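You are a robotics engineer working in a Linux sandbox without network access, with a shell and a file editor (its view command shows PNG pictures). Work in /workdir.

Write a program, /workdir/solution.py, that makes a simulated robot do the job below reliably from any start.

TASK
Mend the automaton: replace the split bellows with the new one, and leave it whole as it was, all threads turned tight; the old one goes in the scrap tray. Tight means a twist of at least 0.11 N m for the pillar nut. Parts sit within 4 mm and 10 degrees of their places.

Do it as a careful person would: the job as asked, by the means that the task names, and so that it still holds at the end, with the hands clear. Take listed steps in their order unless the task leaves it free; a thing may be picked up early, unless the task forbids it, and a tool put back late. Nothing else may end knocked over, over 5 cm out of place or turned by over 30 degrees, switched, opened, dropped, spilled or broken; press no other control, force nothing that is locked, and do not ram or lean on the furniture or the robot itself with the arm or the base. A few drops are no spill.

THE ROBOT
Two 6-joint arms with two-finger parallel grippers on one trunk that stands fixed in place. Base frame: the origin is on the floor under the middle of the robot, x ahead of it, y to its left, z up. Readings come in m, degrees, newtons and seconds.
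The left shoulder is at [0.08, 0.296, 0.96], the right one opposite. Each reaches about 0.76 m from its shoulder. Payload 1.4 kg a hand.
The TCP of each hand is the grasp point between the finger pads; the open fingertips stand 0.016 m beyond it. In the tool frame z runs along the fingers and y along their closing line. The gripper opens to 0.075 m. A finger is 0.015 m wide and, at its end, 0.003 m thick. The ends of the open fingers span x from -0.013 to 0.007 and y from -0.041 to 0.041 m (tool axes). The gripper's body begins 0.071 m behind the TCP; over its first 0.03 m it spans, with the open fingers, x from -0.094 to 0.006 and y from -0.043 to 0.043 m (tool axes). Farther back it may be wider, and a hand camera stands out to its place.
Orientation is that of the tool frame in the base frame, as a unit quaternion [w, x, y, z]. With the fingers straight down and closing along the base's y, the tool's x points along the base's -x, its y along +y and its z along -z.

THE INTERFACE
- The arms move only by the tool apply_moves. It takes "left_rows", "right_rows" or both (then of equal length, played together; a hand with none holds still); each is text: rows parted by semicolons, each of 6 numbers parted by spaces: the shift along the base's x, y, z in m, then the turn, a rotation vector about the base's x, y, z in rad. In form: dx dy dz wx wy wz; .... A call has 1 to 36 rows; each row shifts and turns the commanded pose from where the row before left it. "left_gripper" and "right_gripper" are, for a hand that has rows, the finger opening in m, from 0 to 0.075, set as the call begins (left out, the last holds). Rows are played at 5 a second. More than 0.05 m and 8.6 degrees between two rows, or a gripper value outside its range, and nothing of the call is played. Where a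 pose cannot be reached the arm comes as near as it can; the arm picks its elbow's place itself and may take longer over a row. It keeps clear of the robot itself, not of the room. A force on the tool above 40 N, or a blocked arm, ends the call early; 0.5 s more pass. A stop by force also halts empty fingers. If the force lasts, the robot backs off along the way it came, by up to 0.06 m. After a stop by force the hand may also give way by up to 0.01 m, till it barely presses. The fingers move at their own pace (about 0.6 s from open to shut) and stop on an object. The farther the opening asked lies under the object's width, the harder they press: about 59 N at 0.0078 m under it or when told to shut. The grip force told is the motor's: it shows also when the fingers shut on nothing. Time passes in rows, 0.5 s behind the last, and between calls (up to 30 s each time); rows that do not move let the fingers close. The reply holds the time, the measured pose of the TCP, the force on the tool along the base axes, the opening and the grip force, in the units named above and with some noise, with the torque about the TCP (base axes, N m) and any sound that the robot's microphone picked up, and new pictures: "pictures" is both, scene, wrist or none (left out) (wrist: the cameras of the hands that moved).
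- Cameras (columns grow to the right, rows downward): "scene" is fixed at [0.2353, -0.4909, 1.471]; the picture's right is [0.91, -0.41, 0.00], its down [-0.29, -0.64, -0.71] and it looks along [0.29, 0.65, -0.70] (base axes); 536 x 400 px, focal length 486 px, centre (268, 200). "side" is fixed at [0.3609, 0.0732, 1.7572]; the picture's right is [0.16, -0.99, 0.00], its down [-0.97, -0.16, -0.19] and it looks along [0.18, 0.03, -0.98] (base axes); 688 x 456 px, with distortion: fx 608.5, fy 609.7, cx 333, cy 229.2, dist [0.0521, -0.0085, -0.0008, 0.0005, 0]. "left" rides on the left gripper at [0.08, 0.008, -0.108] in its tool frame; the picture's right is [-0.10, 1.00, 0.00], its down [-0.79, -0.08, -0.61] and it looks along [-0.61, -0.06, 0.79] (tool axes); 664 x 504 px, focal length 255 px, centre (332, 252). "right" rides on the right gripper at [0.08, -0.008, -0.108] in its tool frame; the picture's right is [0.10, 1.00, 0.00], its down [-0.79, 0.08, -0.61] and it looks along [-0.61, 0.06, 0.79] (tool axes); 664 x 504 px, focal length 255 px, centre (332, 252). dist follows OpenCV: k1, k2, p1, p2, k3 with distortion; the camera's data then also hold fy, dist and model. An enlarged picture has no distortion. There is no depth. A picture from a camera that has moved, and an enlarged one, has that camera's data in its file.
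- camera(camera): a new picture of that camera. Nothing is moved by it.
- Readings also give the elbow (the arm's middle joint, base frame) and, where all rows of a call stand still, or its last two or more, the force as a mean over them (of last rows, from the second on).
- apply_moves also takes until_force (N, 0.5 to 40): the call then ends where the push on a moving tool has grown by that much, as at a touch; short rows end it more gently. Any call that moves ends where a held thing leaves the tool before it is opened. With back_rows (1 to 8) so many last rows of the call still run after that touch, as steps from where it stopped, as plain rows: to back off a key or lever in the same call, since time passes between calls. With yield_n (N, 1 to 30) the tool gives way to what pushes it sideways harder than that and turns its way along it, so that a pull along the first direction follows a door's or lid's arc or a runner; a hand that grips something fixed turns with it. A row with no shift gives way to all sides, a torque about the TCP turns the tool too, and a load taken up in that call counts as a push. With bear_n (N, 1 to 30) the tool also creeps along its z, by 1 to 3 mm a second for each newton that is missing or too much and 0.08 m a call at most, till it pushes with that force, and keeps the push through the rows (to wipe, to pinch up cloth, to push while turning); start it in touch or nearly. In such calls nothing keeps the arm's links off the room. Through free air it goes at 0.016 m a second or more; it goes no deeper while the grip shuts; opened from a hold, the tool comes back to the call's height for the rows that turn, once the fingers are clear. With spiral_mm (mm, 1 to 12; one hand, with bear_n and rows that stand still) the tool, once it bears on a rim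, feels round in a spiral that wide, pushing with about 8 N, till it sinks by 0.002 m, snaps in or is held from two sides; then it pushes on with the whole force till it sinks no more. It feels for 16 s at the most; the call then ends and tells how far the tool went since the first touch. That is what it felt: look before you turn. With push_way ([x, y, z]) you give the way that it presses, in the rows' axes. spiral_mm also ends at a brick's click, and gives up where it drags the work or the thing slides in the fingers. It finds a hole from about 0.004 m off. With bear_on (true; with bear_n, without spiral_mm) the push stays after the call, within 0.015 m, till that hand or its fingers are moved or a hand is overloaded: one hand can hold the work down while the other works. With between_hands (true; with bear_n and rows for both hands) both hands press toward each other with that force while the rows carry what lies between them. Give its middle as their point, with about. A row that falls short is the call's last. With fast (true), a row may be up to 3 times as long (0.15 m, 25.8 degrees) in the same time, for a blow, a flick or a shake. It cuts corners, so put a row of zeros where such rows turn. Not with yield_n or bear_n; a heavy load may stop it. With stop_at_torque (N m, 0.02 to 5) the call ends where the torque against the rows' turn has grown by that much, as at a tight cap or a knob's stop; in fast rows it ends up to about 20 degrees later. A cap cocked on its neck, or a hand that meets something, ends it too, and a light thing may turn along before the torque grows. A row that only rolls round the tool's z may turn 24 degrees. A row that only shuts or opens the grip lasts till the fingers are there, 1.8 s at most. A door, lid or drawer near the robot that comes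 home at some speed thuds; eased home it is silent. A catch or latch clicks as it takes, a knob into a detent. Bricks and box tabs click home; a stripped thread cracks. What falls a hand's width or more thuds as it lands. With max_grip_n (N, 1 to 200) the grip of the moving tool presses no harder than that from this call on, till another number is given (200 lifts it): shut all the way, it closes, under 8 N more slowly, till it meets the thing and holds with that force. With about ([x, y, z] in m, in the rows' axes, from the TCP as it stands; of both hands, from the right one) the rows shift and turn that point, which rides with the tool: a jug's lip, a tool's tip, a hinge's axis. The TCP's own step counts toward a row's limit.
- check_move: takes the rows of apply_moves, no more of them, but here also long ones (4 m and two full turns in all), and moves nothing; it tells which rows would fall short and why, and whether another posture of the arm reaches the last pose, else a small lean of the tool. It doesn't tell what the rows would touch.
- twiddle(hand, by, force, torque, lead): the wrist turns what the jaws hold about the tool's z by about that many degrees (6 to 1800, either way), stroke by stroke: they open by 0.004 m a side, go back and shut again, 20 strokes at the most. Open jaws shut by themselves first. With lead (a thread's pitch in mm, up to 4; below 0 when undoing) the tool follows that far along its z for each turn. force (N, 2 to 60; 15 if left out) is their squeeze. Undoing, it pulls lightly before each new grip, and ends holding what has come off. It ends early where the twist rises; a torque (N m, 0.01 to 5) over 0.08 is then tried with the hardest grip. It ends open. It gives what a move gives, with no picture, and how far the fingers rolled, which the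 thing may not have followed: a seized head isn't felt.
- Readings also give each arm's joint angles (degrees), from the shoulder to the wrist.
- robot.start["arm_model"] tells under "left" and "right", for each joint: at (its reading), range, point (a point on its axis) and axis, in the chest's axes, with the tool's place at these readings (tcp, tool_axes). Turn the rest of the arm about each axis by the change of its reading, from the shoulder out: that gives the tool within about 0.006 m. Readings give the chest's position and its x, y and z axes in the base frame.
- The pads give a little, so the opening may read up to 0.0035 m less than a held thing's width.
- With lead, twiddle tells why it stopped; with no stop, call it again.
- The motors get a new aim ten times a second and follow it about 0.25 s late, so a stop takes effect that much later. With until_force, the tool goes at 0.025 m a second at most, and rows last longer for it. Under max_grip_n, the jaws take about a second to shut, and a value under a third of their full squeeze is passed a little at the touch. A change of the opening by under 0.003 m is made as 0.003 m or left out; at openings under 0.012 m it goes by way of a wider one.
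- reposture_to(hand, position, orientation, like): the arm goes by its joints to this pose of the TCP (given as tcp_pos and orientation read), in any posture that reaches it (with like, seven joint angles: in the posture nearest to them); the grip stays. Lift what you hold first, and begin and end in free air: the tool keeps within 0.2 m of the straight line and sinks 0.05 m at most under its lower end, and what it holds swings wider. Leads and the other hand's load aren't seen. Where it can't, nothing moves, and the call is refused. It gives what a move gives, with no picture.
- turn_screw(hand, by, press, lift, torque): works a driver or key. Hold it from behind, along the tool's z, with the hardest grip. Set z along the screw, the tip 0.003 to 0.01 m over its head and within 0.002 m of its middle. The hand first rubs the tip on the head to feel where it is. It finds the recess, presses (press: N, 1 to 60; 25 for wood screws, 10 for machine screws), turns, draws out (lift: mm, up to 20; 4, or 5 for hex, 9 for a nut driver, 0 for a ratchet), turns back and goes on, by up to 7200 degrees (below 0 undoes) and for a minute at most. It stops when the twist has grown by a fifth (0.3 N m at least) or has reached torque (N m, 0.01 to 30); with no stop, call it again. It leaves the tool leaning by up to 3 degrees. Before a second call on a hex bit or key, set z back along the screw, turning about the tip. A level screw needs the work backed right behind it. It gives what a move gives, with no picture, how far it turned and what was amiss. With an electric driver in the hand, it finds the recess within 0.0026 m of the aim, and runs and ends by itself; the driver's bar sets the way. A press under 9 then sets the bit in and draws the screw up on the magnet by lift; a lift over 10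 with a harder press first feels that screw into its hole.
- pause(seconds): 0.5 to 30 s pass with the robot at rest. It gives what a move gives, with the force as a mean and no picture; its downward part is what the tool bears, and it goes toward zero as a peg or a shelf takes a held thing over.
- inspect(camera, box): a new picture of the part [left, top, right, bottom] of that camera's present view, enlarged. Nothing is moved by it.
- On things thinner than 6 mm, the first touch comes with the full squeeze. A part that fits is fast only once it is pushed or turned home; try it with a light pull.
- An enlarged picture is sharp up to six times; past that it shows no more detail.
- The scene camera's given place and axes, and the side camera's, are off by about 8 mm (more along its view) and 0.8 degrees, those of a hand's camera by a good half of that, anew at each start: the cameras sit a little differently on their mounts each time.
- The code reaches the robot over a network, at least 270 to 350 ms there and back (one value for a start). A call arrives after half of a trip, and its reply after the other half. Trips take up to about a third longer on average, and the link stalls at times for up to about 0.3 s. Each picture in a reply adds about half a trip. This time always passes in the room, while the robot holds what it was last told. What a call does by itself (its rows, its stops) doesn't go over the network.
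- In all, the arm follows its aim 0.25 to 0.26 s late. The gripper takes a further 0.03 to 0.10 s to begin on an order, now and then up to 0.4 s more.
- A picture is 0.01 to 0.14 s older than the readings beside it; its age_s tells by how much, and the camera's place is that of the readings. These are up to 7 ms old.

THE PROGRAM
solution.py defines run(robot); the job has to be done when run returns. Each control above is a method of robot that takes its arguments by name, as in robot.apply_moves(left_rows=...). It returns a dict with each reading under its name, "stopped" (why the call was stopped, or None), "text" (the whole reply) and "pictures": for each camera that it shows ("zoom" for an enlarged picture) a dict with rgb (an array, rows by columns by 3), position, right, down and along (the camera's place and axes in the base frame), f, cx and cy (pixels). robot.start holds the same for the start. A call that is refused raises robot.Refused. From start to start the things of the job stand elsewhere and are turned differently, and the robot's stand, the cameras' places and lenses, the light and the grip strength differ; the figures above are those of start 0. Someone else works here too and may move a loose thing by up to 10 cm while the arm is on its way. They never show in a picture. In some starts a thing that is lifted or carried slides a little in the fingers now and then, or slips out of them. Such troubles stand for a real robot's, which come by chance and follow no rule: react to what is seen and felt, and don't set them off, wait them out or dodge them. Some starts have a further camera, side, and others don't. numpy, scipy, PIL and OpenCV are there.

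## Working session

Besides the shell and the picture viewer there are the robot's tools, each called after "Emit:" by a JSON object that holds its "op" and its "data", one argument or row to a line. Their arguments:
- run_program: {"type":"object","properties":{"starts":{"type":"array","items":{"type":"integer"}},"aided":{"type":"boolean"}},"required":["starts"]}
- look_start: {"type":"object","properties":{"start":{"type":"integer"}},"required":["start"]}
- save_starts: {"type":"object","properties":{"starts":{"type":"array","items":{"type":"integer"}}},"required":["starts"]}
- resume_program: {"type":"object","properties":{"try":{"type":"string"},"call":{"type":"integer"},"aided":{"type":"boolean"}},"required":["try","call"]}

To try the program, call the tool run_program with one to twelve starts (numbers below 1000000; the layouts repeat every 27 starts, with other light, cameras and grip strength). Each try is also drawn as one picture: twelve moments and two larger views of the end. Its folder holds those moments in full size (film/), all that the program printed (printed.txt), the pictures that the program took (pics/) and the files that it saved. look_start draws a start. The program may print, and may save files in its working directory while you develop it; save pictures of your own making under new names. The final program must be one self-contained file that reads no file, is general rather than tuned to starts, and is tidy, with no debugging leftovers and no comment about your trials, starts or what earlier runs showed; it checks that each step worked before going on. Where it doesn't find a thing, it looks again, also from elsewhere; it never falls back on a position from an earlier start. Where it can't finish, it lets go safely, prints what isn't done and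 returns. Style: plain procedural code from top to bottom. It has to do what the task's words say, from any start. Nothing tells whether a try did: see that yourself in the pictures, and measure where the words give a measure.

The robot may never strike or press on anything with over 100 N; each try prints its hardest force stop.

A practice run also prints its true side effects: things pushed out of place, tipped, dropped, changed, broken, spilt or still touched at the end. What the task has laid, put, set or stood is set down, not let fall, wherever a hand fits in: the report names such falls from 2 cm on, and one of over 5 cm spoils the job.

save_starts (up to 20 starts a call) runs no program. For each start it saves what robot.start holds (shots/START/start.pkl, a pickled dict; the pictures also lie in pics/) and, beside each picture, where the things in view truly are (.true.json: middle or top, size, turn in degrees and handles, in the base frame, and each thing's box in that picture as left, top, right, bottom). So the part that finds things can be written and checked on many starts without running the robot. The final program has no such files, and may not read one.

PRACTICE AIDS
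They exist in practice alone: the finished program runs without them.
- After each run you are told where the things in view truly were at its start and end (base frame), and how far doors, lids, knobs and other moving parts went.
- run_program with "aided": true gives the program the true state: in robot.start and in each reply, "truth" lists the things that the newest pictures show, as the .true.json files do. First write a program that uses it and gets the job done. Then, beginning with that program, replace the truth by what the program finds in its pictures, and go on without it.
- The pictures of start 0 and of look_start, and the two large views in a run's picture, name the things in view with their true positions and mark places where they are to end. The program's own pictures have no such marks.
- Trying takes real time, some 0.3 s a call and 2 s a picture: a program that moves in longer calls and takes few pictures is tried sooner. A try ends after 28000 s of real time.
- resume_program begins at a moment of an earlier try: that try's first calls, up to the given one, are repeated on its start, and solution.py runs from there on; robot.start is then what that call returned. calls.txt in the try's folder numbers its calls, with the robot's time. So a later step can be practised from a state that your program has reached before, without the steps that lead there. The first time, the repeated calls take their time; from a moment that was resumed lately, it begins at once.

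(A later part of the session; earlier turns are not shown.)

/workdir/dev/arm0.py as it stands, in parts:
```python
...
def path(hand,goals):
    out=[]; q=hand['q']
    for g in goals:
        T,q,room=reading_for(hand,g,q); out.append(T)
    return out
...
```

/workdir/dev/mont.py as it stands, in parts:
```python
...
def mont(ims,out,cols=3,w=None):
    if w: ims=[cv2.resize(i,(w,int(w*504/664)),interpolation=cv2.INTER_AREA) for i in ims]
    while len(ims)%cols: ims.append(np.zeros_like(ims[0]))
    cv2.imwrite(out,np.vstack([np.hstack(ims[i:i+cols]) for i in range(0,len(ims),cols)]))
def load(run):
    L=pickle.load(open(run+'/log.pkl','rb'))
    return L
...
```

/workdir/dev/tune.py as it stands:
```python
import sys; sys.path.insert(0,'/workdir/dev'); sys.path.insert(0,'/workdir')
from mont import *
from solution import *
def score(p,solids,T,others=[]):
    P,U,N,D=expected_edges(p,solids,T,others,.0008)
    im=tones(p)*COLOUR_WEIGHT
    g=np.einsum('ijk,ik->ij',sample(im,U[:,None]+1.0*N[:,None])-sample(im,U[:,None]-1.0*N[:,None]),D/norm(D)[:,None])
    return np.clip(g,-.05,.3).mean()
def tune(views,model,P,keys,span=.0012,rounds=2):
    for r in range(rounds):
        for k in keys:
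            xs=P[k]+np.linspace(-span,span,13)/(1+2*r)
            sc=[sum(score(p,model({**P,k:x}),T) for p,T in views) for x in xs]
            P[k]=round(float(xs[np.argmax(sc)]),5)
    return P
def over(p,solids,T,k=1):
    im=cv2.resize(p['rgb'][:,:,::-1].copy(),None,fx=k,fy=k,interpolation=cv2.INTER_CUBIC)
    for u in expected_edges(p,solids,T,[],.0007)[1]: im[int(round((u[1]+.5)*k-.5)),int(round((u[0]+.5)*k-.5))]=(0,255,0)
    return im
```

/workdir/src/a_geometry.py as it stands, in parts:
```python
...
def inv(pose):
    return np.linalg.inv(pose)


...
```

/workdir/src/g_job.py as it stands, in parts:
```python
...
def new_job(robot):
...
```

Emit:
{"op": "run_program", "data": {
  "starts": [28,30,31,33,35,37,38,40,42,44,45,46],
  "aided": true
}}

```text
start 28: the program ran to its end; ended at 2251 s after 1085 calls; force stops 0; side effects: none; picture: runs/019_start28/film.png
truly, at the start (base frame, m): great wheel middle [0.438, 0.07, 0.772], turned -90.0 degrees; song pinion middle [0.419, 0.038, 0.774], turned -90.0 degrees; new bellows middle [0.566, -0.008, 0.765], turned 123.0 degrees; top plate middle [0.43, 0.04, 0.809], turned -90.0 degrees; pillar nut middle [0.43, 0.102, 0.811], turned -90.0 degrees; pillar nut middle [0.43, -0.022, 0.811], turned -90.0 degrees; clockwork finch middle [0.431, 0.052, 0.837], turned -90.0 degrees; split bellows middle [0.43, 0.004, 0.789], turned -90.0 degrees; scrap top [0.48, -0.212, 0.744], turned -68.0 degrees; movement bed middle [0.43, 0.04, 0.779], turned -90.0 degrees; finch rest middle [0.399, 0.261, 0.749], turned -116.0 degrees; scrap tray middle [0.48, -0.212, 0.751], turned -68.0 degrees
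truly, at the end (base frame, m): great wheel middle [0.395, 0.065, 0.772], turned -78.0 degrees; song pinion middle [0.383, 0.03, 0.774], turned -78.0 degrees; new bellows middle [0.546, 0.029, 0.765], turned -149.0 degrees; top plate middle [0.343, 0.046, 0.789], turned -126.0 degrees; pillar nut middle [0.38, 0.094, 0.816], turned -79.0 degrees; pillar nut middle [0.368, -0.073, 0.747], turned 32.0 degrees; clockwork finch middle [0.337, 0.05, 0.819], turned -125.0 degrees; split bellows middle [0.401, -0.001, 0.789], turned -77.0 degrees; scrap top [0.48, -0.212, 0.744], turned -68.0 degrees; finch rest middle [0.399, 0.261, 0.749], turned -116.0 degrees; scrap tray middle [0.48, -0.212, 0.751], turned -68.0 degrees; movement bed middle [0.393, 0.033, 0.779], turned -77.0 degrees
Trying again: the left nut has slipped out of the fingers.
Trying again: the left nut can't be turned.
Trying again: the left nut can't be turned.
Trying again: the left nut can't be turned.
Trying again: the left nut can't be turned.
Trying again: the left nut can't be turned.
Trying again: the left nut can't be turned.
Trying again: the right nut has slipped out of the fingers.
Trying again: the right nut can't be turned.
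Trying again: the right nut can't be turned.
Trying again: the right nut can't be turned.
Trying again: the right nut can't be turned.
Trying again: the right nut has slipped out of the fingers.
Trying again: the plate has slipped out of the fingers.
Trying again: the bed is not where it was.
Trying again: the new bellows has slipped out of the fingers.
The bellows is changed and both nuts are tight.

start 30: the program ran to its end; ended at 1912 s after 925 calls; force stops 0; side effects: sb bird on the floor; picture: runs/019_start30/film.png
truly, at the start (base frame, m): great wheel middle [0.438, 0.17, 0.772], turned -90.0 degrees; song pinion middle [0.419, 0.139, 0.774], turned -90.0 degrees; new bellows middle [0.567, 0.299, 0.765], turned 65.0 degrees; top plate middle [0.43, 0.14, 0.809], turned -90.0 degrees; pillar nut middle [0.43, 0.202, 0.811], turned -90.0 degrees; pillar nut middle [0.43, 0.078, 0.811], turned -90.0 degrees; clockwork finch middle [0.431, 0.152, 0.837], turned -90.0 degrees; split bellows middle [0.43, 0.104, 0.789], turned -90.0 degrees; scrap top [0.355, -0.166, 0.744], turned -65.0 degrees; finch rest middle [0.329, 0.31, 0.749], turned -92.0 degrees; scrap tray middle [0.355, -0.166, 0.751], turned -65.0 degrees; movement bed middle [0.43, 0.14, 0.779], turned -90.0 degrees
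truly, at the end (base frame, m): great wheel middle [0.439, 0.17, 0.772], turned -89.0 degrees; song pinion middle [0.42, 0.138, 0.774], turned -89.0 degrees; new bellows middle [0.431, 0.104, 0.789], turned 91.0 degrees; top plate middle [0.343, 0.109, 0.749], turned -90.0 degrees; pillar nut middle [0.306, 0.142, 0.747], turned -94.0 degrees; pillar nut middle [0.435, 0.055, 0.767], turned 161.0 degrees; clockwork finch middle [0.37, 0.082, 0.011], turned 89.0 degrees; split bellows middle [0.361, -0.163, 0.769], turned -95.0 degrees; scrap top [0.355, -0.166, 0.744], turned -65.0 degrees; finch rest middle [0.329, 0.31, 0.749], turned -92.0 degrees; scrap tray middle [0.355, -0.166, 0.751], turned -65.0 degrees; movement bed middle [0.432, 0.14, 0.779], turned -89.0 degrees
Trying again: the left nut has slipped out of the fingers.
Trying again: the left nut has slipped out of the fingers.
Trying again: the left arm was stopped on its way.
Trying again: the left arm was stopped on its way.
Trying again: the left arm was stopped on its way.
Trying again: the left arm was stopped on its way.
Trying again: the left arm was stopped on its way.
Trying again: the left arm was stopped on its way.
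Trying again: the left arm was stopped on its way.
While letting go: the left arm was stopped on its way.
Trying again: the right nut has slipped out of the fingers.
Trying again: the hand can't get at the right nut.
Trying again: the plate has slipped out of the fingers.
Trying again: the old bellows has slipped out of the fingers.
Trying again: the new bellows has slipped out of the fingers.
The bellows is changed and both nuts are tight.

start 31: the program ran to its end; ended at 22 s after 14 calls; force stops 0; side effects: none; picture: runs/019_start31/film.png
truly, at the start (base frame, m): great wheel middle [0.538, 0.17, 0.772], turned -90.0 degrees; song pinion middle [0.519, 0.138, 0.774], turned -90.0 degrees; new bellows middle [0.602, 0.292, 0.765], turned -114.0 degrees; top plate middle [0.53, 0.14, 0.809], turned -90.0 degrees; pillar nut middle [0.53, 0.202, 0.811], turned -90.0 degrees; pillar nut middle [0.53, 0.078, 0.811], turned -90.0 degrees; clockwork finch middle [0.531, 0.152, 0.837], turned -90.0 degrees; split bellows middle [0.53, 0.104, 0.789], turned -90.0 degrees; scrap top [0.499, -0.168, 0.744], turned -106.0 degrees; finch rest middle [0.41, 0.369, 0.749], turned -85.0 degrees; movement bed middle [0.53, 0.14, 0.779], turned -90.0 degrees; scrap tray middle [0.499, -0.168, 0.751], turned -106.0 degrees
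truly, at the end (base frame, m): great wheel middle [0.538, 0.17, 0.772], turned -90.0 degrees; song pinion middle [0.519, 0.138, 0.774], turned -90.0 degrees; new bellows middle [0.602, 0.292, 0.765], turned -114.0 degrees; top plate middle [0.53, 0.14, 0.809], turned -90.0 degrees; pillar nut middle [0.53, 0.202, 0.811], turned -90.0 degrees; pillar nut middle [0.53, 0.078, 0.811], turned -90.0 degrees; clockwork finch middle [0.531, 0.152, 0.837], turned -90.0 degrees; split bellows middle [0.53, 0.104, 0.789], turned -90.0 degrees; scrap top [0.499, -0.168, 0.744], turned -106.0 degrees; finch rest middle [0.41, 0.369, 0.749], turned -85.0 degrees; scrap tray middle [0.499, -0.168, 0.751], turned -106.0 degrees; movement bed middle [0.53, 0.14, 0.779], turned -90.0 degrees
Stopped: the right camera doesn't show the fingertips. Not done: a; b; c; d; e.

start 33: the program ran to its end; ended at 1803 s after 966 calls; force stops 0; side effects: sb bird on the floor; picture: runs/019_start33/film.png
truly, at the start (base frame, m): great wheel middle [0.438, 0.12, 0.772], turned -90.0 degrees; song pinion middle [0.419, 0.089, 0.774], turned -90.0 degrees; new bellows middle [0.473, 0.292, 0.765], turned 116.0 degrees; top plate middle [0.43, 0.09, 0.809], turned -90.0 degrees; pillar nut middle [0.43, 0.152, 0.811], turned -90.0 degrees; pillar nut middle [0.43, 0.028, 0.811], turned -90.0 degrees; clockwork finch middle [0.431, 0.102, 0.837], turned -90.0 degrees; split bellows middle [0.43, 0.054, 0.789], turned -90.0 degrees; scrap top [0.456, -0.204, 0.744], turned -64.0 degrees; finch rest middle [0.289, 0.312, 0.749], turned -117.0 degrees; movement bed middle [0.43, 0.09, 0.779], turned -90.0 degrees; scrap tray middle [0.456, -0.204, 0.751], turned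 -64.0 degrees
truly, at the end (base frame, m): great wheel middle [0.436, 0.119, 0.772], turned -91.0 degrees; song pinion middle [0.417, 0.088, 0.774], turned -90.0 degrees; new bellows middle [0.428, 0.054, 0.789], turned 89.0 degrees; top plate middle [0.352, 0.095, 0.759], turned -91.0 degrees; pillar nut middle [0.304, 0.079, 0.747], turned -127.0 degrees; pillar nut middle [0.437, -0.107, 0.747], turned 129.0 degrees; clockwork finch middle [-0.4, 0.398, 0.01], turned 35.0 degrees; split bellows middle [0.459, -0.206, 0.766], turned 102.0 degrees; scrap top [0.458, -0.208, 0.744], turned -65.0 degrees; finch rest middle [0.289, 0.312, 0.749], turned -117.0 degrees; scrap tray middle [0.458, -0.208, 0.751], turned -65.0 degrees; movement bed middle [0.428, 0.089, 0.779], turned -91.0 degrees
Trying again: the left nut has slipped out of the fingers.
Trying again: the left nut has slipped out of the fingers.
Trying again: the left nut has slipped out of the fingers.
Trying again: the right nut has slipped out of the fingers.
Trying again: the right nut has slipped out of the fingers.
Trying again: the right nut has slipped out of the fingers.
Trying again: the plate has slipped out of the fingers.
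Trying again: the old bellows has slipped out of the fingers.
Trying again: the new bellows has slipped out of the fingers.
The bellows is changed and both nuts are tight.

start 35: the program ran to its end; ended at 1633 s after 887 calls; force stops 0; side effects: none; picture: runs/019_start35/film.png
truly, at the start (base frame, m): great wheel middle [0.438, 0.12, 0.772], turned -90.0 degrees; song pinion middle [0.419, 0.088, 0.774], turned -90.0 degrees; new bellows middle [0.504, 0.235, 0.765], turned 10.0 degrees; top plate middle [0.43, 0.09, 0.809], turned -90.0 degrees; pillar nut middle [0.43, 0.152, 0.811], turned -90.0 degrees; pillar nut middle [0.43, 0.028, 0.811], turned -90.0 degrees; clockwork finch middle [0.431, 0.102, 0.837], turned -90.0 degrees; split bellows middle [0.43, 0.054, 0.789], turned -90.0 degrees; scrap top [0.521, -0.211, 0.744], turned -66.0 degrees; finch rest middle [0.381, 0.249, 0.749], turned -121.0 degrees; movement bed middle [0.43, 0.09, 0.779], turned -90.0 degrees; scrap tray middle [0.521, -0.211, 0.751], turned -66.0 degrees
truly, at the end (base frame, m): great wheel middle [0.429, 0.122, 0.772], turned -88.0 degrees; song pinion middle [0.411, 0.09, 0.774], turned -88.0 degrees; new bellows middle [0.476, 0.213, 0.757], turned -45.0 degrees; top plate middle [0.422, 0.092, 0.809], turned -88.0 degrees; pillar nut middle [0.306, 0.084, 0.747], turned -71.0 degrees; pillar nut middle [0.425, 0.03, 0.811], turned -88.0 degrees; clockwork finch middle [0.422, 0.104, 0.837], turned -80.0 degrees; split bellows middle [0.424, 0.056, 0.789], turned -88.0 degrees; scrap top [0.521, -0.211, 0.744], turned -66.0 degrees; finch rest middle [0.381, 0.249, 0.749], turned -121.0 degrees; scrap tray middle [0.521, -0.211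, 0.751], turned -66.0 degrees; movement bed middle [0.422, 0.092, 0.779], turned -88.0 degrees
Trying again: the left nut has slipped out of the fingers.
Trying again: the left nut has slipped out of the fingers.
Trying again: the left nut can't be turned.
Trying again: the left nut can't be turned.
Trying again: the left nut can't be turned.
Trying again: the left nut has slipped out of the fingers.
Trying again: the left nut can't be turned.
Trying again: the left arm was stopped on its way.
While drawing back: the left arm was stopped on its way.
Trying again: the left arm was stopped on its way.
Trying again: the left arm was stopped on its way.
Trying again: the left arm was stopped on its way.
Trying again: the left arm was stopped on its way.
Trying again: the left arm was stopped on its way.
Trying again: the left arm was stopped on its way.
Trying again: the left arm was stopped on its way.
While drawing back: the left arm was stopped on its way.
Trying again: the left arm was stopped on its way.
Trying again: the plate is stuck.
Trying again: the plate is stuck.
Trying again: the plate is stuck.
Trying again: the plate is stuck.
Trying again: the plate is stuck.
Trying again: the plate is stuck.
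Trying again: the bed is not where it was.
Trying again: the new bellows has slipped out of the fingers.
The bellows is changed and both nuts are tight.

start 37: the program ran to its end; ended at 2007 s after 1113 calls; force stops 0; side effects: sb bird on the floor; picture: runs/019_start37/film.png
truly, at the start (base frame, m): great wheel middle [0.438, 0.12, 0.772], turned -90.0 degrees; song pinion middle [0.419, 0.089, 0.774], turned -90.0 degrees; new bellows middle [0.547, 0.197, 0.765], turned 46.0 degrees; top plate middle [0.43, 0.09, 0.809], turned -90.0 degrees; pillar nut middle [0.43, 0.152, 0.811], turned -90.0 degrees; pillar nut middle [0.43, 0.028, 0.811], turned -90.0 degrees; clockwork finch middle [0.431, 0.102, 0.837], turned -90.0 degrees; split bellows middle [0.43, 0.054, 0.789], turned -90.0 degrees; scrap top [0.455, -0.169, 0.744], turned -59.0 degrees; finch rest middle [0.286, 0.286, 0.749], turned -56.0 degrees; movement bed middle [0.43, 0.09, 0.779], turned -90.0 degrees; scrap tray middle [0.455, -0.169, 0.751], turned -59.0 degrees
truly, at the end (base frame, m): great wheel middle [0.435, 0.118, 0.772], turned -92.0 degrees; song pinion middle [0.415, 0.087, 0.774], turned -92.0 degrees; new bellows middle [0.425, 0.052, 0.789], turned -92.0 degrees; top plate middle [0.338, 0.085, 0.749], turned -88.0 degrees; pillar nut middle [0.303, 0.089, 0.75], turned -86.0 degrees; pillar nut middle [0.261, 0.037, 0.747], turned -115.0 degrees; clockwork finch middle [-0.092, 0.316, 0.011], turned -63.0 degrees; split bellows middle [0.456, -0.169, 0.761], turned 17.0 degrees; scrap top [0.455, -0.169, 0.744], turned -59.0 degrees; finch rest middle [0.286, 0.286, 0.749], turned -56.0 degrees; scrap tray middle [0.455, -0.169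, 0.751], turned -59.0 degrees; movement bed middle [0.426, 0.088, 0.779], turned -92.0 degrees
Trying again: the left nut has slipped out of the fingers.
Trying again: the left arm was stopped on its way.
Trying again: the left arm was stopped on its way.
Trying again: the left arm was stopped on its way.
Trying again: the left arm was stopped on its way.
Trying again: the left arm was stopped on its way.
Trying again: the left arm was stopped on its way.
Trying again: the left arm was stopped on its way.
Trying again: the right nut can't be turned.
Trying again: the right nut can't be turned.
Trying again: the right nut can't be turned.
Trying again: the right nut can't be turned.
Trying again: the right nut can't be turned.
Trying again: the right nut can't be turned.
Trying again: the right nut can't be turned.
Trying again: the plate has slipped out of the fingers.
Trying again: the bed is not where it was.
Trying again: the bed is not where it was.
Trying again: the bed is not where it was.
Trying again: the bed is not where it was.
Trying again: the bed is not where it was.
Trying again: the bed is not where it was.
Trying again: the old bellows has slipped out of the fingers.
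Trying again: the new bellows has slipped out of the fingers.
The bellows is changed and both nuts are tight.

start 38: the program ran to its end; ended at 25 s after 19 calls; force stops 0; side effects: none; picture: runs/019_start38/film.png
truly, at the start (base frame, m): great wheel middle [0.538, 0.12, 0.772], turned -90.0 degrees; song pinion middle [0.519, 0.089, 0.774], turned -90.0 degrees; new bellows middle [0.554, 0.278, 0.765], turned -132.0 degrees; top plate middle [0.53, 0.09, 0.809], turned -90.0 degrees; pillar nut middle [0.53, 0.152, 0.811], turned -90.0 degrees; pillar nut middle [0.53, 0.028, 0.811], turned -90.0 degrees; clockwork finch middle [0.531, 0.102, 0.837], turned -90.0 degrees; split bellows middle [0.53, 0.054, 0.789], turned -90.0 degrees; scrap top [0.461, -0.135, 0.744], turned -103.0 degrees; finch rest middle [0.368, 0.216, 0.749], turned -94.0 degrees; scrap tray middle [0.461, -0.135, 0.751], turned -103.0 degrees; movement bed middle [0.53, 0.09, 0.779], turned -90.0 degrees
truly, at the end (base frame, m): great wheel middle [0.538, 0.12, 0.772], turned -90.0 degrees; song pinion middle [0.519, 0.089, 0.774], turned -90.0 degrees; new bellows middle [0.554, 0.278, 0.765], turned -132.0 degrees; top plate middle [0.53, 0.09, 0.809], turned -90.0 degrees; pillar nut middle [0.53, 0.152, 0.811], turned -90.0 degrees; pillar nut middle [0.53, 0.028, 0.811], turned -90.0 degrees; clockwork finch middle [0.531, 0.102, 0.837], turned -90.0 degrees; split bellows middle [0.53, 0.054, 0.789], turned -90.0 degrees; scrap top [0.461, -0.135, 0.744], turned -103.0 degrees; finch rest middle [0.368, 0.216, 0.749], turned -94.0 degrees; scrap tray middle [0.461, -0.135, 0.751], turned -103.0 degrees; movement bed middle [0.53, 0.09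, 0.779], turned -90.0 degrees
Stopped: the left camera doesn't show the fingertips. Not done: a; b; c; d; e.

start 40: the program ran to its end; ended at 1977 s after 1027 calls; force stops 0; side effects: none; picture: runs/019_start40/film.png
truly, at the start (base frame, m): great wheel middle [0.438, 0.12, 0.772], turned -90.0 degrees; song pinion middle [0.419, 0.088, 0.774], turned -90.0 degrees; new bellows middle [0.526, 0.229, 0.765], turned -100.0 degrees; top plate middle [0.43, 0.09, 0.809], turned -90.0 degrees; pillar nut middle [0.43, 0.152, 0.811], turned -90.0 degrees; pillar nut middle [0.43, 0.028, 0.811], turned -90.0 degrees; clockwork finch middle [0.431, 0.102, 0.837], turned -90.0 degrees; split bellows middle [0.43, 0.054, 0.789], turned -90.0 degrees; scrap top [0.458, -0.12, 0.744], turned -104.0 degrees; finch rest middle [0.313, 0.206, 0.749], turned -84.0 degrees; movement bed middle [0.43, 0.09, 0.779], turned -90.0 degrees; scrap tray middle [0.458, -0.12, 0.751], turned -104.0 degrees
truly, at the end (base frame, m): great wheel middle [0.433, 0.117, 0.772], turned -92.0 degrees; song pinion middle [0.413, 0.086, 0.774], turned -92.0 degrees; new bellows middle [0.526, 0.229, 0.765], turned -100.0 degrees; top plate middle [0.424, 0.088, 0.809], turned -92.0 degrees; pillar nut middle [0.353, 0.159, 0.753], turned 8.0 degrees; pillar nut middle [0.288, 0.092, 0.752], turned -130.0 degrees; clockwork finch middle [0.426, 0.1, 0.837], turned -92.0 degrees; split bellows middle [0.423, 0.052, 0.789], turned -92.0 degrees; scrap top [0.458, -0.12, 0.744], turned -104.0 degrees; finch rest middle [0.312, 0.206, 0.749], turned -84.0 degrees; movement bed middle [0.424, 0.087, 0.779], turned -92.0 degrees; scrap tray middle [0.458,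 -0.12, 0.751], turned -104.0 degrees
Trying again: the left nut has slipped out of the fingers.
Trying again: the left nut can't be turned.
Trying again: the left nut has slipped out of the fingers.
Trying again: the left nut has slipped out of the fingers.
Trying again: the left nut can't be turned.
Trying again: the right nut can't be turned.
Trying again: the right nut can't be turned.
Trying again: the right nut has slipped out of the fingers.
Trying again: the right nut has slipped out of the fingers.
Trying again: the right nut can't be turned.
Trying again: the left arm was stopped on its way.
Trying again: the right nut has slipped out of the fingers.
Trying again: the right arm was stopped on its way.
Trying again: the right arm was stopped on its way.
Trying again: the right arm was stopped on its way.
Trying again: the right arm was stopped on its way.
Trying again: the right arm was stopped on its way.
Trying again: the right arm was stopped on its way.
Trying again: the right arm was stopped on its way.
Trying again: the right arm was stopped on its way.
Trying again: the right arm was stopped on its way.
Trying again: the right arm was stopped on its way.
Trying again: the right arm was stopped on its way.
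Trying again: the right arm was stopped on its way.
Trying again: the right arm was stopped on its way.
Trying again: the right arm was stopped on its way.
Trying again: the right arm was stopped on its way.
Trying again: the right arm was stopped on its way.
Trying again: the right arm was stopped on its way.
Trying again: the right arm was stopped on its way.
Trying again: the right arm was stopped on its way.
Trying again: the right arm was stopped on its way.
While drawing back: the right arm was stopped on its way.
Trying again: the right arm was stopped on its way.
Trying again: the right arm was stopped on its way.
Trying again: the right arm was stopped on its way.
Trying again: the right arm was stopped on its way.
Trying again: the right arm was stopped on its way.
Trying again: the right arm was stopped on its way.
Trying again: the right arm was stopped on its way.
The bellows is changed and both nuts are tight.
While drawing back: the right arm was stopped on its way.

start 42: the program ran to its end; ended at 3439 s after 1793 calls; force stops 0; side effects: none; picture: runs/019_start42/film.png
truly, at the start (base frame, m): great wheel middle [0.438, 0.07, 0.772], turned -90.0 degrees; song pinion middle [0.419, 0.039, 0.774], turned -90.0 degrees; new bellows middle [0.489, 0.236, 0.765], turned 23.0 degrees; top plate middle [0.43, 0.04, 0.809], turned -90.0 degrees; pillar nut middle [0.43, 0.102, 0.811], turned -90.0 degrees; pillar nut middle [0.43, -0.022, 0.811], turned -90.0 degrees; clockwork finch middle [0.431, 0.052, 0.837], turned -90.0 degrees; split bellows middle [0.43, 0.004, 0.789], turned -90.0 degrees; scrap top [0.416, -0.211, 0.744], turned -57.0 degrees; finch rest middle [0.333, 0.2, 0.749], turned -73.0 degrees;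 movement bed middle [0.43, 0.04, 0.779], turned -90.0 degrees; scrap tray middle [0.416, -0.211, 0.751], turned -57.0 degrees
truly, at the end (base frame, m): great wheel middle [0.437, 0.07, 0.772], turned -90.0 degrees; song pinion middle [0.418, 0.038, 0.774], turned -90.0 degrees; new bellows middle [0.383, -0.093, 0.762], turned -101.0 degrees; top plate middle [0.301, 0.007, 0.76], turned -92.0 degrees; pillar nut middle [0.386, 0.098, 0.771], turned -10.0 degrees; pillar nut middle [0.304, 0.045, 0.748], turned 29.0 degrees; clockwork finch middle [0.302, 0.015, 0.789], turned -93.0 degrees; split bellows middle [0.429, 0.006, 0.792], turned -90.0 degrees; scrap top [0.417, -0.232, 0.744], turned -58.0 degrees; finch rest middle [0.333, 0.2, 0.749], turned -73.0 degrees; scrap tray middle [0.417, -0.232, 0.751], turned -58.0 degrees; movement bed middle [0.428, 0.04, 0.779], turned -90.0 degrees
Trying again: the left nut has slipped out of the fingers.
Trying again: the left nut has slipped out of the fingers.
Trying again: the left nut has slipped out of the fingers.
Trying again: the right nut has slipped out of the fingers.
Trying again: the right nut has slipped out of the fingers.
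Trying again: the right nut has slipped out of the fingers.
Trying again: the fingers have missed the right nut.
Trying again: the right nut has slipped out of the fingers.
Trying again: the right nut is not where it was.
Trying again: the plate has slipped out of the fingers.
Trying again: the plate is not where it was.
Trying again: the old bellows has slipped out of the fingers.
Trying again: the new bellows has slipped out of the fingers.
Trying again: the bed is not where it was.
Trying again: there is no room for the new bellows.
Trying again: there is no room for the new bellows.
Trying again: there is no room for the new bellows.
Trying again: there is no room for the new bellows.
Trying again: there is no room for the new bellows.
While letting go: there is no room for the new bellows.
The bellows is changed and both nuts are tight.

start 44: the program ran to its end; ended at 2458 s after 1295 calls; force stops 0; side effects: none; picture: runs/019_start44/film.png
truly, at the start (base frame, m): great wheel middle [0.488, 0.12, 0.772], turned -90.0 degrees; song pinion middle [0.469, 0.089, 0.774], turned -90.0 degrees; new bellows middle [0.619, 0.119, 0.765], turned -32.0 degrees; top plate middle [0.48, 0.09, 0.809], turned -90.0 degrees; pillar nut middle [0.48, 0.152, 0.811], turned -90.0 degrees; pillar nut middle [0.48, 0.028, 0.811], turned -90.0 degrees; clockwork finch middle [0.481, 0.102, 0.837], turned -90.0 degrees; split bellows middle [0.48, 0.054, 0.789], turned -90.0 degrees; scrap top [0.542, -0.224, 0.744], turned -114.0 degrees; movement bed middle [0.48, 0.09, 0.779], turned -90.0 degrees; finch rest middle [0.514, 0.298, 0.749], turned -121.0 degrees; scrap tray middle [0.542, -0.224, 0.751], turned -114.0 degrees
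truly, at the end (base frame, m): great wheel middle [0.486, 0.119, 0.772], turned -90.0 degrees; song pinion middle [0.467, 0.088, 0.774], turned -90.0 degrees; new bellows middle [0.609, 0.024, 0.757], turned -57.0 degrees; top plate middle [0.351, 0.081, 0.749], turned -84.0 degrees; pillar nut middle [0.409, 0.113, 0.75], turned -81.0 degrees; pillar nut middle [0.31, 0.069, 0.752], turned 17.0 degrees; clockwork finch middle [0.351, 0.093, 0.777], turned -84.0 degrees; split bellows middle [0.546, -0.223, 0.769], turned -129.0 degrees; scrap top [0.542, -0.224, 0.744], turned -114.0 degrees; finch rest middle [0.514, 0.298, 0.749], turned -121.0 degrees; scrap tray middle [0.542, -0.224, 0.751], turned -114.0 degrees; movement bed middle [0.478, 0.089, 0.779], turned -90.0 degrees
Trying again: the left nut has slipped out of the fingers.
Trying again: the left nut has slipped out of the fingers.
Trying again: the right nut has slipped out of the fingers.
Trying again: the right nut has slipped out of the fingers.
Trying again: the plate has slipped out of the fingers.
Trying again: the old bellows has slipped out of the fingers.
Trying again: the new bellows has slipped out of the fingers.
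Trying again: the hand can't get at the new bellows.
Trying again: the hand can't get at the new bellows.
Trying again: the hand can't get at the new bellows.
Trying again: the hand can't get at the new bellows.
Trying again: the hand can't get at the new bellows.
Trying again: the hand can't get at the new bellows.
Trying again: the hand can't get at the new bellows.
The bellows is changed and both nuts are tight.

start 45: the program ran to its end; ended at 2137 s after 1162 calls; force stops 0; side effects: sb bird on the floor; sb split was dropped, not set down; picture: runs/019_start45/film.png
truly, at the start (base frame, m): great wheel middle [0.488, 0.07, 0.772], turned -90.0 degrees; song pinion middle [0.469, 0.038, 0.774], turned -90.0 degrees; new bellows middle [0.5, 0.167, 0.765], turned 159.0 degrees; top plate middle [0.48, 0.04, 0.809], turned -90.0 degrees; pillar nut middle [0.48, 0.102, 0.811], turned -90.0 degrees; pillar nut middle [0.48, -0.022, 0.811], turned -90.0 degrees; clockwork finch middle [0.481, 0.052, 0.837], turned -90.0 degrees; split bellows middle [0.48, 0.004, 0.789], turned -90.0 degrees; scrap top [0.444, -0.298, 0.744], turned -73.0 degrees; finch rest middle [0.468, 0.274, 0.749], turned -104.0 degrees; movement bed middle [0.48, 0.04, 0.779], turned -90.0 degrees; scrap tray middle [0.444, -0.298, 0.751], turned -73.0 degrees
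truly, at the end (base frame, m): great wheel middle [0.486, 0.069, 0.772], turned -90.0 degrees; song pinion middle [0.467, 0.037, 0.774], turned -90.0 degrees; new bellows middle [0.478, 0.002, 0.789], turned 90.0 degrees; top plate middle [0.399, 0.049, 0.749], turned -90.0 degrees; pillar nut middle [0.47, 0.141, 0.752], turned 156.0 degrees; pillar nut middle [0.343, 0.034, 0.747], turned 27.0 degrees; clockwork finch middle [-0.75, 0.742, 0.01], turned -160.0 degrees; split bellows middle [0.563, -0.15, 0.757], turned 65.0 degrees; scrap top [0.444, -0.298, 0.744], turned -73.0 degrees; scrap tray middle [0.444, -0.298, 0.751], turned -73.0 degrees; finch rest middle [0.468, 0.274, 0.749], turned -104.0 degrees; movement bed middle [0.478, 0.039, 0.779], turned -90.0 degrees
Trying again: the left nut has slipped out of the fingers.
Trying again: the fingers have missed the left nut.
Trying again: the hand can't get at the left nut.
Trying again: the right nut has slipped out of the fingers.
Trying again: the right nut has slipped out of the fingers.
Trying again: the right nut has slipped out of the fingers.
Trying again: the right nut has slipped out of the fingers.
Trying again: the plate has slipped out of the fingers.
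Trying again: the old bellows has slipped out of the fingers.
Trying again: the hand can't get at the old bellows.
Trying again: the hand can't get at the old bellows.
Trying again: the hand can't get at the old bellows.
Trying again: the hand can't get at the old bellows.
Trying again: the hand can't get at the old bellows.
Trying again: the hand can't get at the old bellows.
Trying again: the new bellows has slipped out of the fingers.
The bellows is changed and both nuts are tight.

start 46: the program ran to its end; ended at 2877 s after 1424 calls; force stops 0; side effects: none; picture: runs/019_start46/film.png
truly, at the start (base frame, m): great wheel middle [0.488, 0.07, 0.772], turned -90.0 degrees; song pinion middle [0.469, 0.039, 0.774], turned -90.0 degrees; new bellows middle [0.501, 0.22, 0.765], turned -157.0 degrees; top plate middle [0.48, 0.04, 0.809], turned -90.0 degrees; pillar nut middle [0.48, 0.102, 0.811], turned -90.0 degrees; pillar nut middle [0.48, -0.022, 0.811], turned -90.0 degrees; clockwork finch middle [0.481, 0.052, 0.837], turned -90.0 degrees; split bellows middle [0.48, 0.004, 0.789], turned -90.0 degrees; scrap top [0.38, -0.275, 0.744], turned -128.0 degrees; movement bed middle [0.48, 0.04, 0.779], turned -90.0 degrees; scrap tray middle [0.38, -0.275, 0.751], turned -128.0 degrees; finch rest middle [0.468, 0.316, 0.749], turned -113.0 degrees
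truly, at the end (base frame, m): great wheel middle [0.488, 0.069, 0.772], turned -91.0 degrees; song pinion middle [0.469, 0.038, 0.774], turned -91.0 degrees; new bellows middle [0.422, 0.152, 0.757], turned 168.0 degrees; top plate middle [0.405, 0.053, 0.759], turned -91.0 degrees; pillar nut middle [0.655, 0.144, 0.75], turned -8.0 degrees; pillar nut middle [0.347, 0.045, 0.747], turned -159.0 degrees; clockwork finch middle [0.39, 0.064, 0.783], turned -90.0 degrees; split bellows middle [0.479, 0.003, 0.789], turned -92.0 degrees; scrap top [0.38, -0.275, 0.744], turned -128.0 degrees; scrap tray middle [0.38, -0.275, 0.751], turned -128.0 degrees; finch rest middle [0.468, 0.316, 0.749], turned -113.0 degrees; movement bed middle [0.48, 0.039, 0.779], turned -91.0 degrees
Trying again: the left nut has slipped out of the fingers.
Trying again: the left nut has slipped out of the fingers.
Trying again: the hand can't get at the left nut.
Trying again: the hand can't get at the left nut.
Trying again: the hand can't get at the left nut.
Trying again: the hand can't get at the left nut.
Trying again: the hand can't get at the left nut.
Trying again: the hand can't get at the left nut.
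Trying again: the hand can't get at the left nut.
Trying again: the right nut has slipped out of the fingers.
Trying again: the right nut has slipped out of the fingers.
Trying again: the right nut has slipped out of the fingers.
Trying again: the right nut has slipped out of the fingers.
Trying again: the plate has slipped out of the fingers.
Trying again: the bed is not where it was.
Trying again: the bed is not where it was.
Trying again: the bed is not where it was.
Trying again: the bed is not where it was.
Trying again: the new bellows is not where it was.
Trying again: the new bellows has slipped out of the fingers.
Trying again: the fingers have missed the new bellows.
The bellows is changed and both nuts are tight.
```

```bash
cd /workdir; grep -H "tips\|mount" runs/019_start3[18]/log.txt | cut -c1-120; for d in runs/019_*; do echo $d $(grep -c tips $d/log.txt) $(grep END $d/log.txt); done; python3 - <<'EOF'
import sys; sys.path.insert(0,'/workdir/dev')
from refit import *
ims=[]
for run,idx in (('runs/019_start31',range(6)),('runs/019_start38',range(3,9))):
    L=load(run); P=[pic(L[i]) for i in idx]
    light=np.max([p['rgb'].mean(2) for p in P],0).astype(np.uint8)
    ims+=[P[0]['rgb'][:,:,::-1].copy(),P[2]['rgb'][:,:,::-1].copy(),np.dstack([light]*3)]
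mont(ims,'dev/out.png',3,560)
EOF
```

```text
runs/019_start31/log.txt:tips [ 0.08 87.5   0.06]
runs/019_start31/log.txt:tips [ 0.08 87.5   0.06]
runs/019_start31/log.txt:tips [ 0.08 87.5   0.06]
runs/019_start31/log.txt:tips [ 0.08 87.5   0.06]
runs/019_start31/log.txt:GAVE UP the right camera doesn't show the fingertips
runs/019_start38/log.txt:tips [-0.4 76.3 -0.3]
runs/019_start38/log.txt:mount [-0.69 -0.57  5.1  -0.    0.    0.  ]
runs/019_start38/log.txt:tips [-0.56 90.9  -0.42]
runs/019_start38/log.txt:tips [-0.56 90.9  -0.42]
runs/019_start38/log.txt:tips [-0.56 90.9  -0.42]
runs/019_start38/log.txt:tips [-0.56 90.9  -0.42]
runs/019_start38/log.txt:GAVE UP the left camera doesn't show the fingertips
runs/019_start28 2 END wall 3361
runs/019_start30 2 END wall 2926
runs/019_start31 5 END wall 18
runs/019_start33 2 END wall 2470
runs/019_start35 2 END wall 2376
runs/019_start37 2 END wall 2645
runs/019_start38 6 END wall 21
runs/019_start40 2 END wall 3029
runs/019_start42 2 END wall 5018
runs/019_start44 2 END wall 3929
runs/019_start45 2 END wall 3347
runs/019_start46 2 END wall 4292
```

View /workdir/dev/out.png

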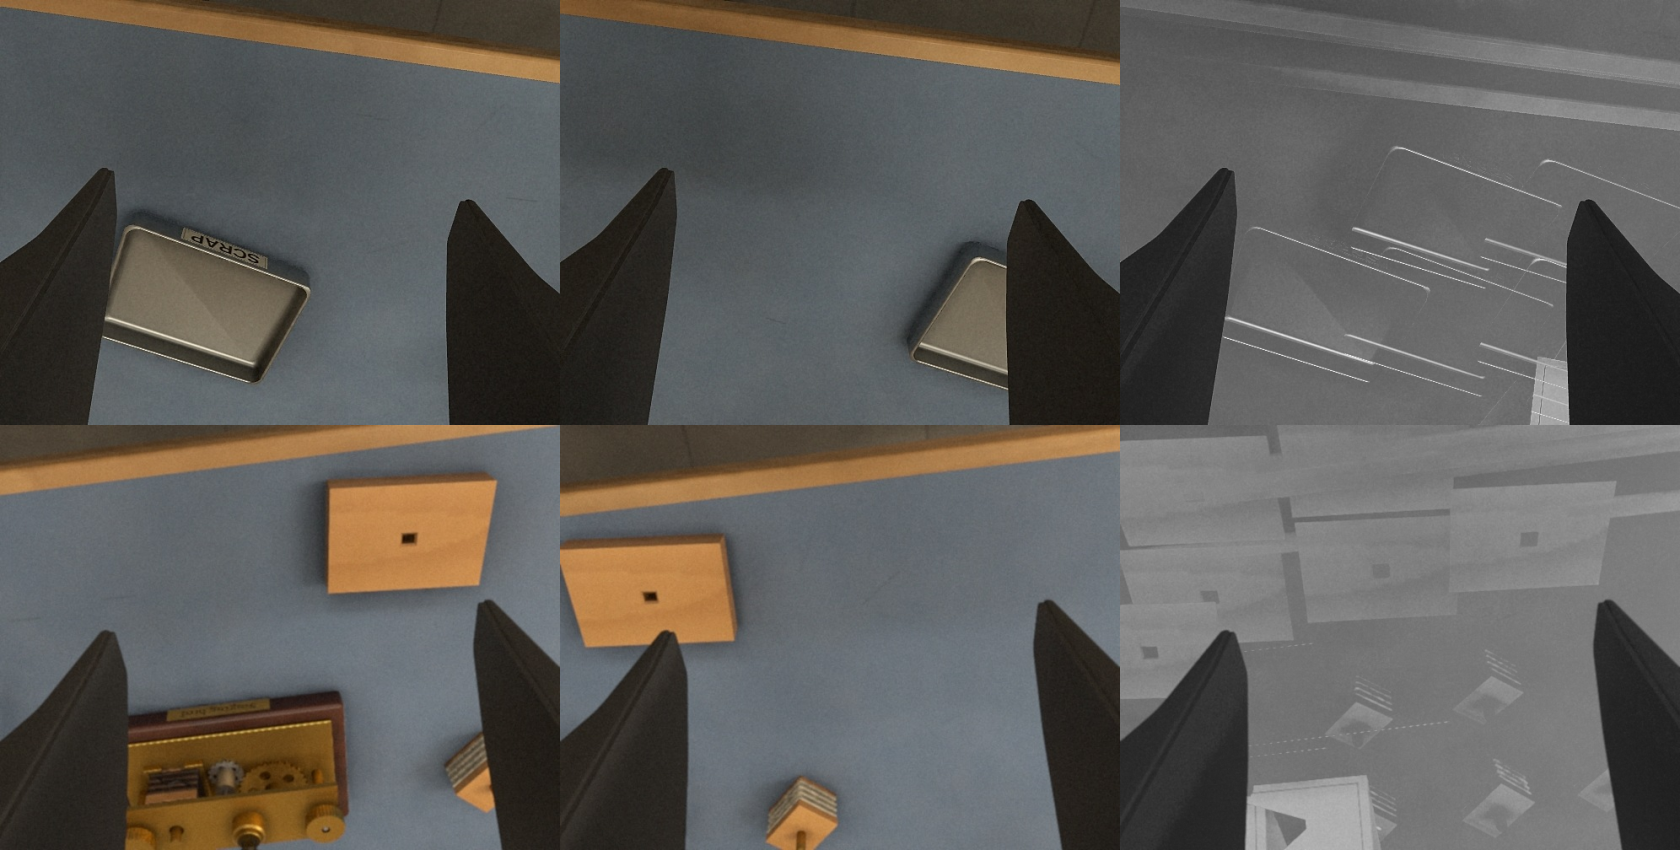

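```bash
cd /workdir && grep -h "^mount" runs/01[579]_*/log.txt | sort -u | sed 's/mount \[//; s/\]//' | awk '{printf "%.0f,%.0f,%.0f  ", $1,$2,$3}'; echo; grep -h "^tips" runs/01[579]_*/log.txt | sort -u | sed 's/tips \[//; s/\]//' | awk '{printf "%.1f/%.1f  ", $2, sqrt($1*$1+$3*$3)}'; echo; python3 - <<'EOF'
import sys; sys.path.insert(0,'/workdir/dev')
from refit import *
for s in range(20):
    d=pickle.load(open(f'shots/{s}/start.pkl','rb'))
    job=new_job(type('r',(),dict(start=d)))
    print(s,[(round(h['lens']['f']),h['lens']['cx'],(inv(h['mount'])[:3,3]*1000).round().astype(int).tolist()) for h in job['hands'].values()], end=' | ' if s%2==0 else '\n')
EOF
```

```text
5,-6,-13  0,0,4  0,3,-6  1,-1,-2  1,5,-3  1,-3,-4  1,5,-8  2,1,-5  2,1,1  2,-6,-9  2,1,-5  2,1,-5  3,-2,-4  3,-3,-7  3,-2,5  3,-4,1  4,3,4  5,-3,-8  5,-4,1  6,3,-4  6,3,-4  7,-2,-5  -0,-2,-0  -1,-1,5  -1,-0,-6  -1,-0,3  -1,-3,-1  -2,-0,2  -2,-8,-3  -2,3,1  -2,-1,-4  -2,2,-3  -4,-2,3  -4,-1,1  -4,-1,1  -5,2,-0  -6,2,8  -6,-2,-5  -7,-4,2  -10,-2,2  
80.0/0.0  78.1/0.1  78.8/0.1  79.7/0.1  81.4/0.1  83.9/0.1  87.5/0.1  75.0/0.2  77.6/0.2  73.7/0.3  78.9/0.4  81.3/0.7  81.6/0.7  81.7/0.8  78.5/0.9  75.5/0.0  77.1/0.1  77.3/0.1  79.3/0.1  82.4/0.1  82.5/0.1  83.3/0.1  77.0/0.2  77.4/0.2  79.2/0.2  80.0/0.2  81.6/0.2  83.2/0.2  77.1/0.4  80.5/0.4  82.9/0.4  83.1/0.4  76.3/0.5  77.0/0.5  79.3/0.6  80.7/0.6  81.5/0.6  86.5/0.7  90.9/0.7  76.1/0.8  
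0 [(255, 332.0, [80, 7, -108]), (255, 332.0, [79, -8, -108])] | 1 [(255, 332.0, [80, 7, -108]), (255, 332.0, [79, -8, -108])]
2 [(255, 332.0, [80, 7, -108]), (255, 332.0, [80, -8, -108])] | 3 [(255, 332.0, [80, 7, -108]), (255, 332.0, [80, -8, -108])]
4 [(255, 332.0, [80, 7, -108]), (255, 332.0, [80, -8, -108])] | 5 [(255, 332.0, [80, 7, -108]), (255, 332.0, [80, -8, -107])]
6 [(255, 332.0, [80, 7, -108]), (255, 332.0, [80, -8, -108])] | 7 [(255, 332.0, [80, 7, -108]), (255, 332.0, [79, -8, -108])]
8 [(255, 332.0, [80, 7, -108]), (255, 332.0, [76, -8, -104])] | 9 [(255, 332.0, [80, 7, -108]), (255, 332.0, [81, -8, -107])]
10 [(255, 332.0, [80, 7, -108]), (255, 332.0, [81, -8, -107])] | 11 [(255, 332.0, [80, 7, -108]), (255, 332.0, [79, -8, -108])]
12 [(255, 332.0, [80, 7, -108]), (255, 332.0, [80, -8, -108])] | 13 [(255, 332.0, [80, 7, -108]), (255, 332.0, [80, -8, -108])]
14 [(255, 332.0, [80, 7, -108]), (255, 332.0, [80, -8, -108])] | 15 [(255, 332.0, [80, 7, -108]), (255, 332.0, [79, -8, -108])]
16 [(255, 332.0, [80, 7, -108]), (255, 332.0, [80, -8, -108])] | 17 [(255, 332.0, [80, 7, -109]), (255, 332.0, [80, -8, -108])]
18 [(255, 332.0, [78, 7, -106]), (255, 332.0, [80, -8, -108])] | 19 [(255, 332.0, [80, 7, -108]), (255, 332.0, [80, -8, -108])]
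```

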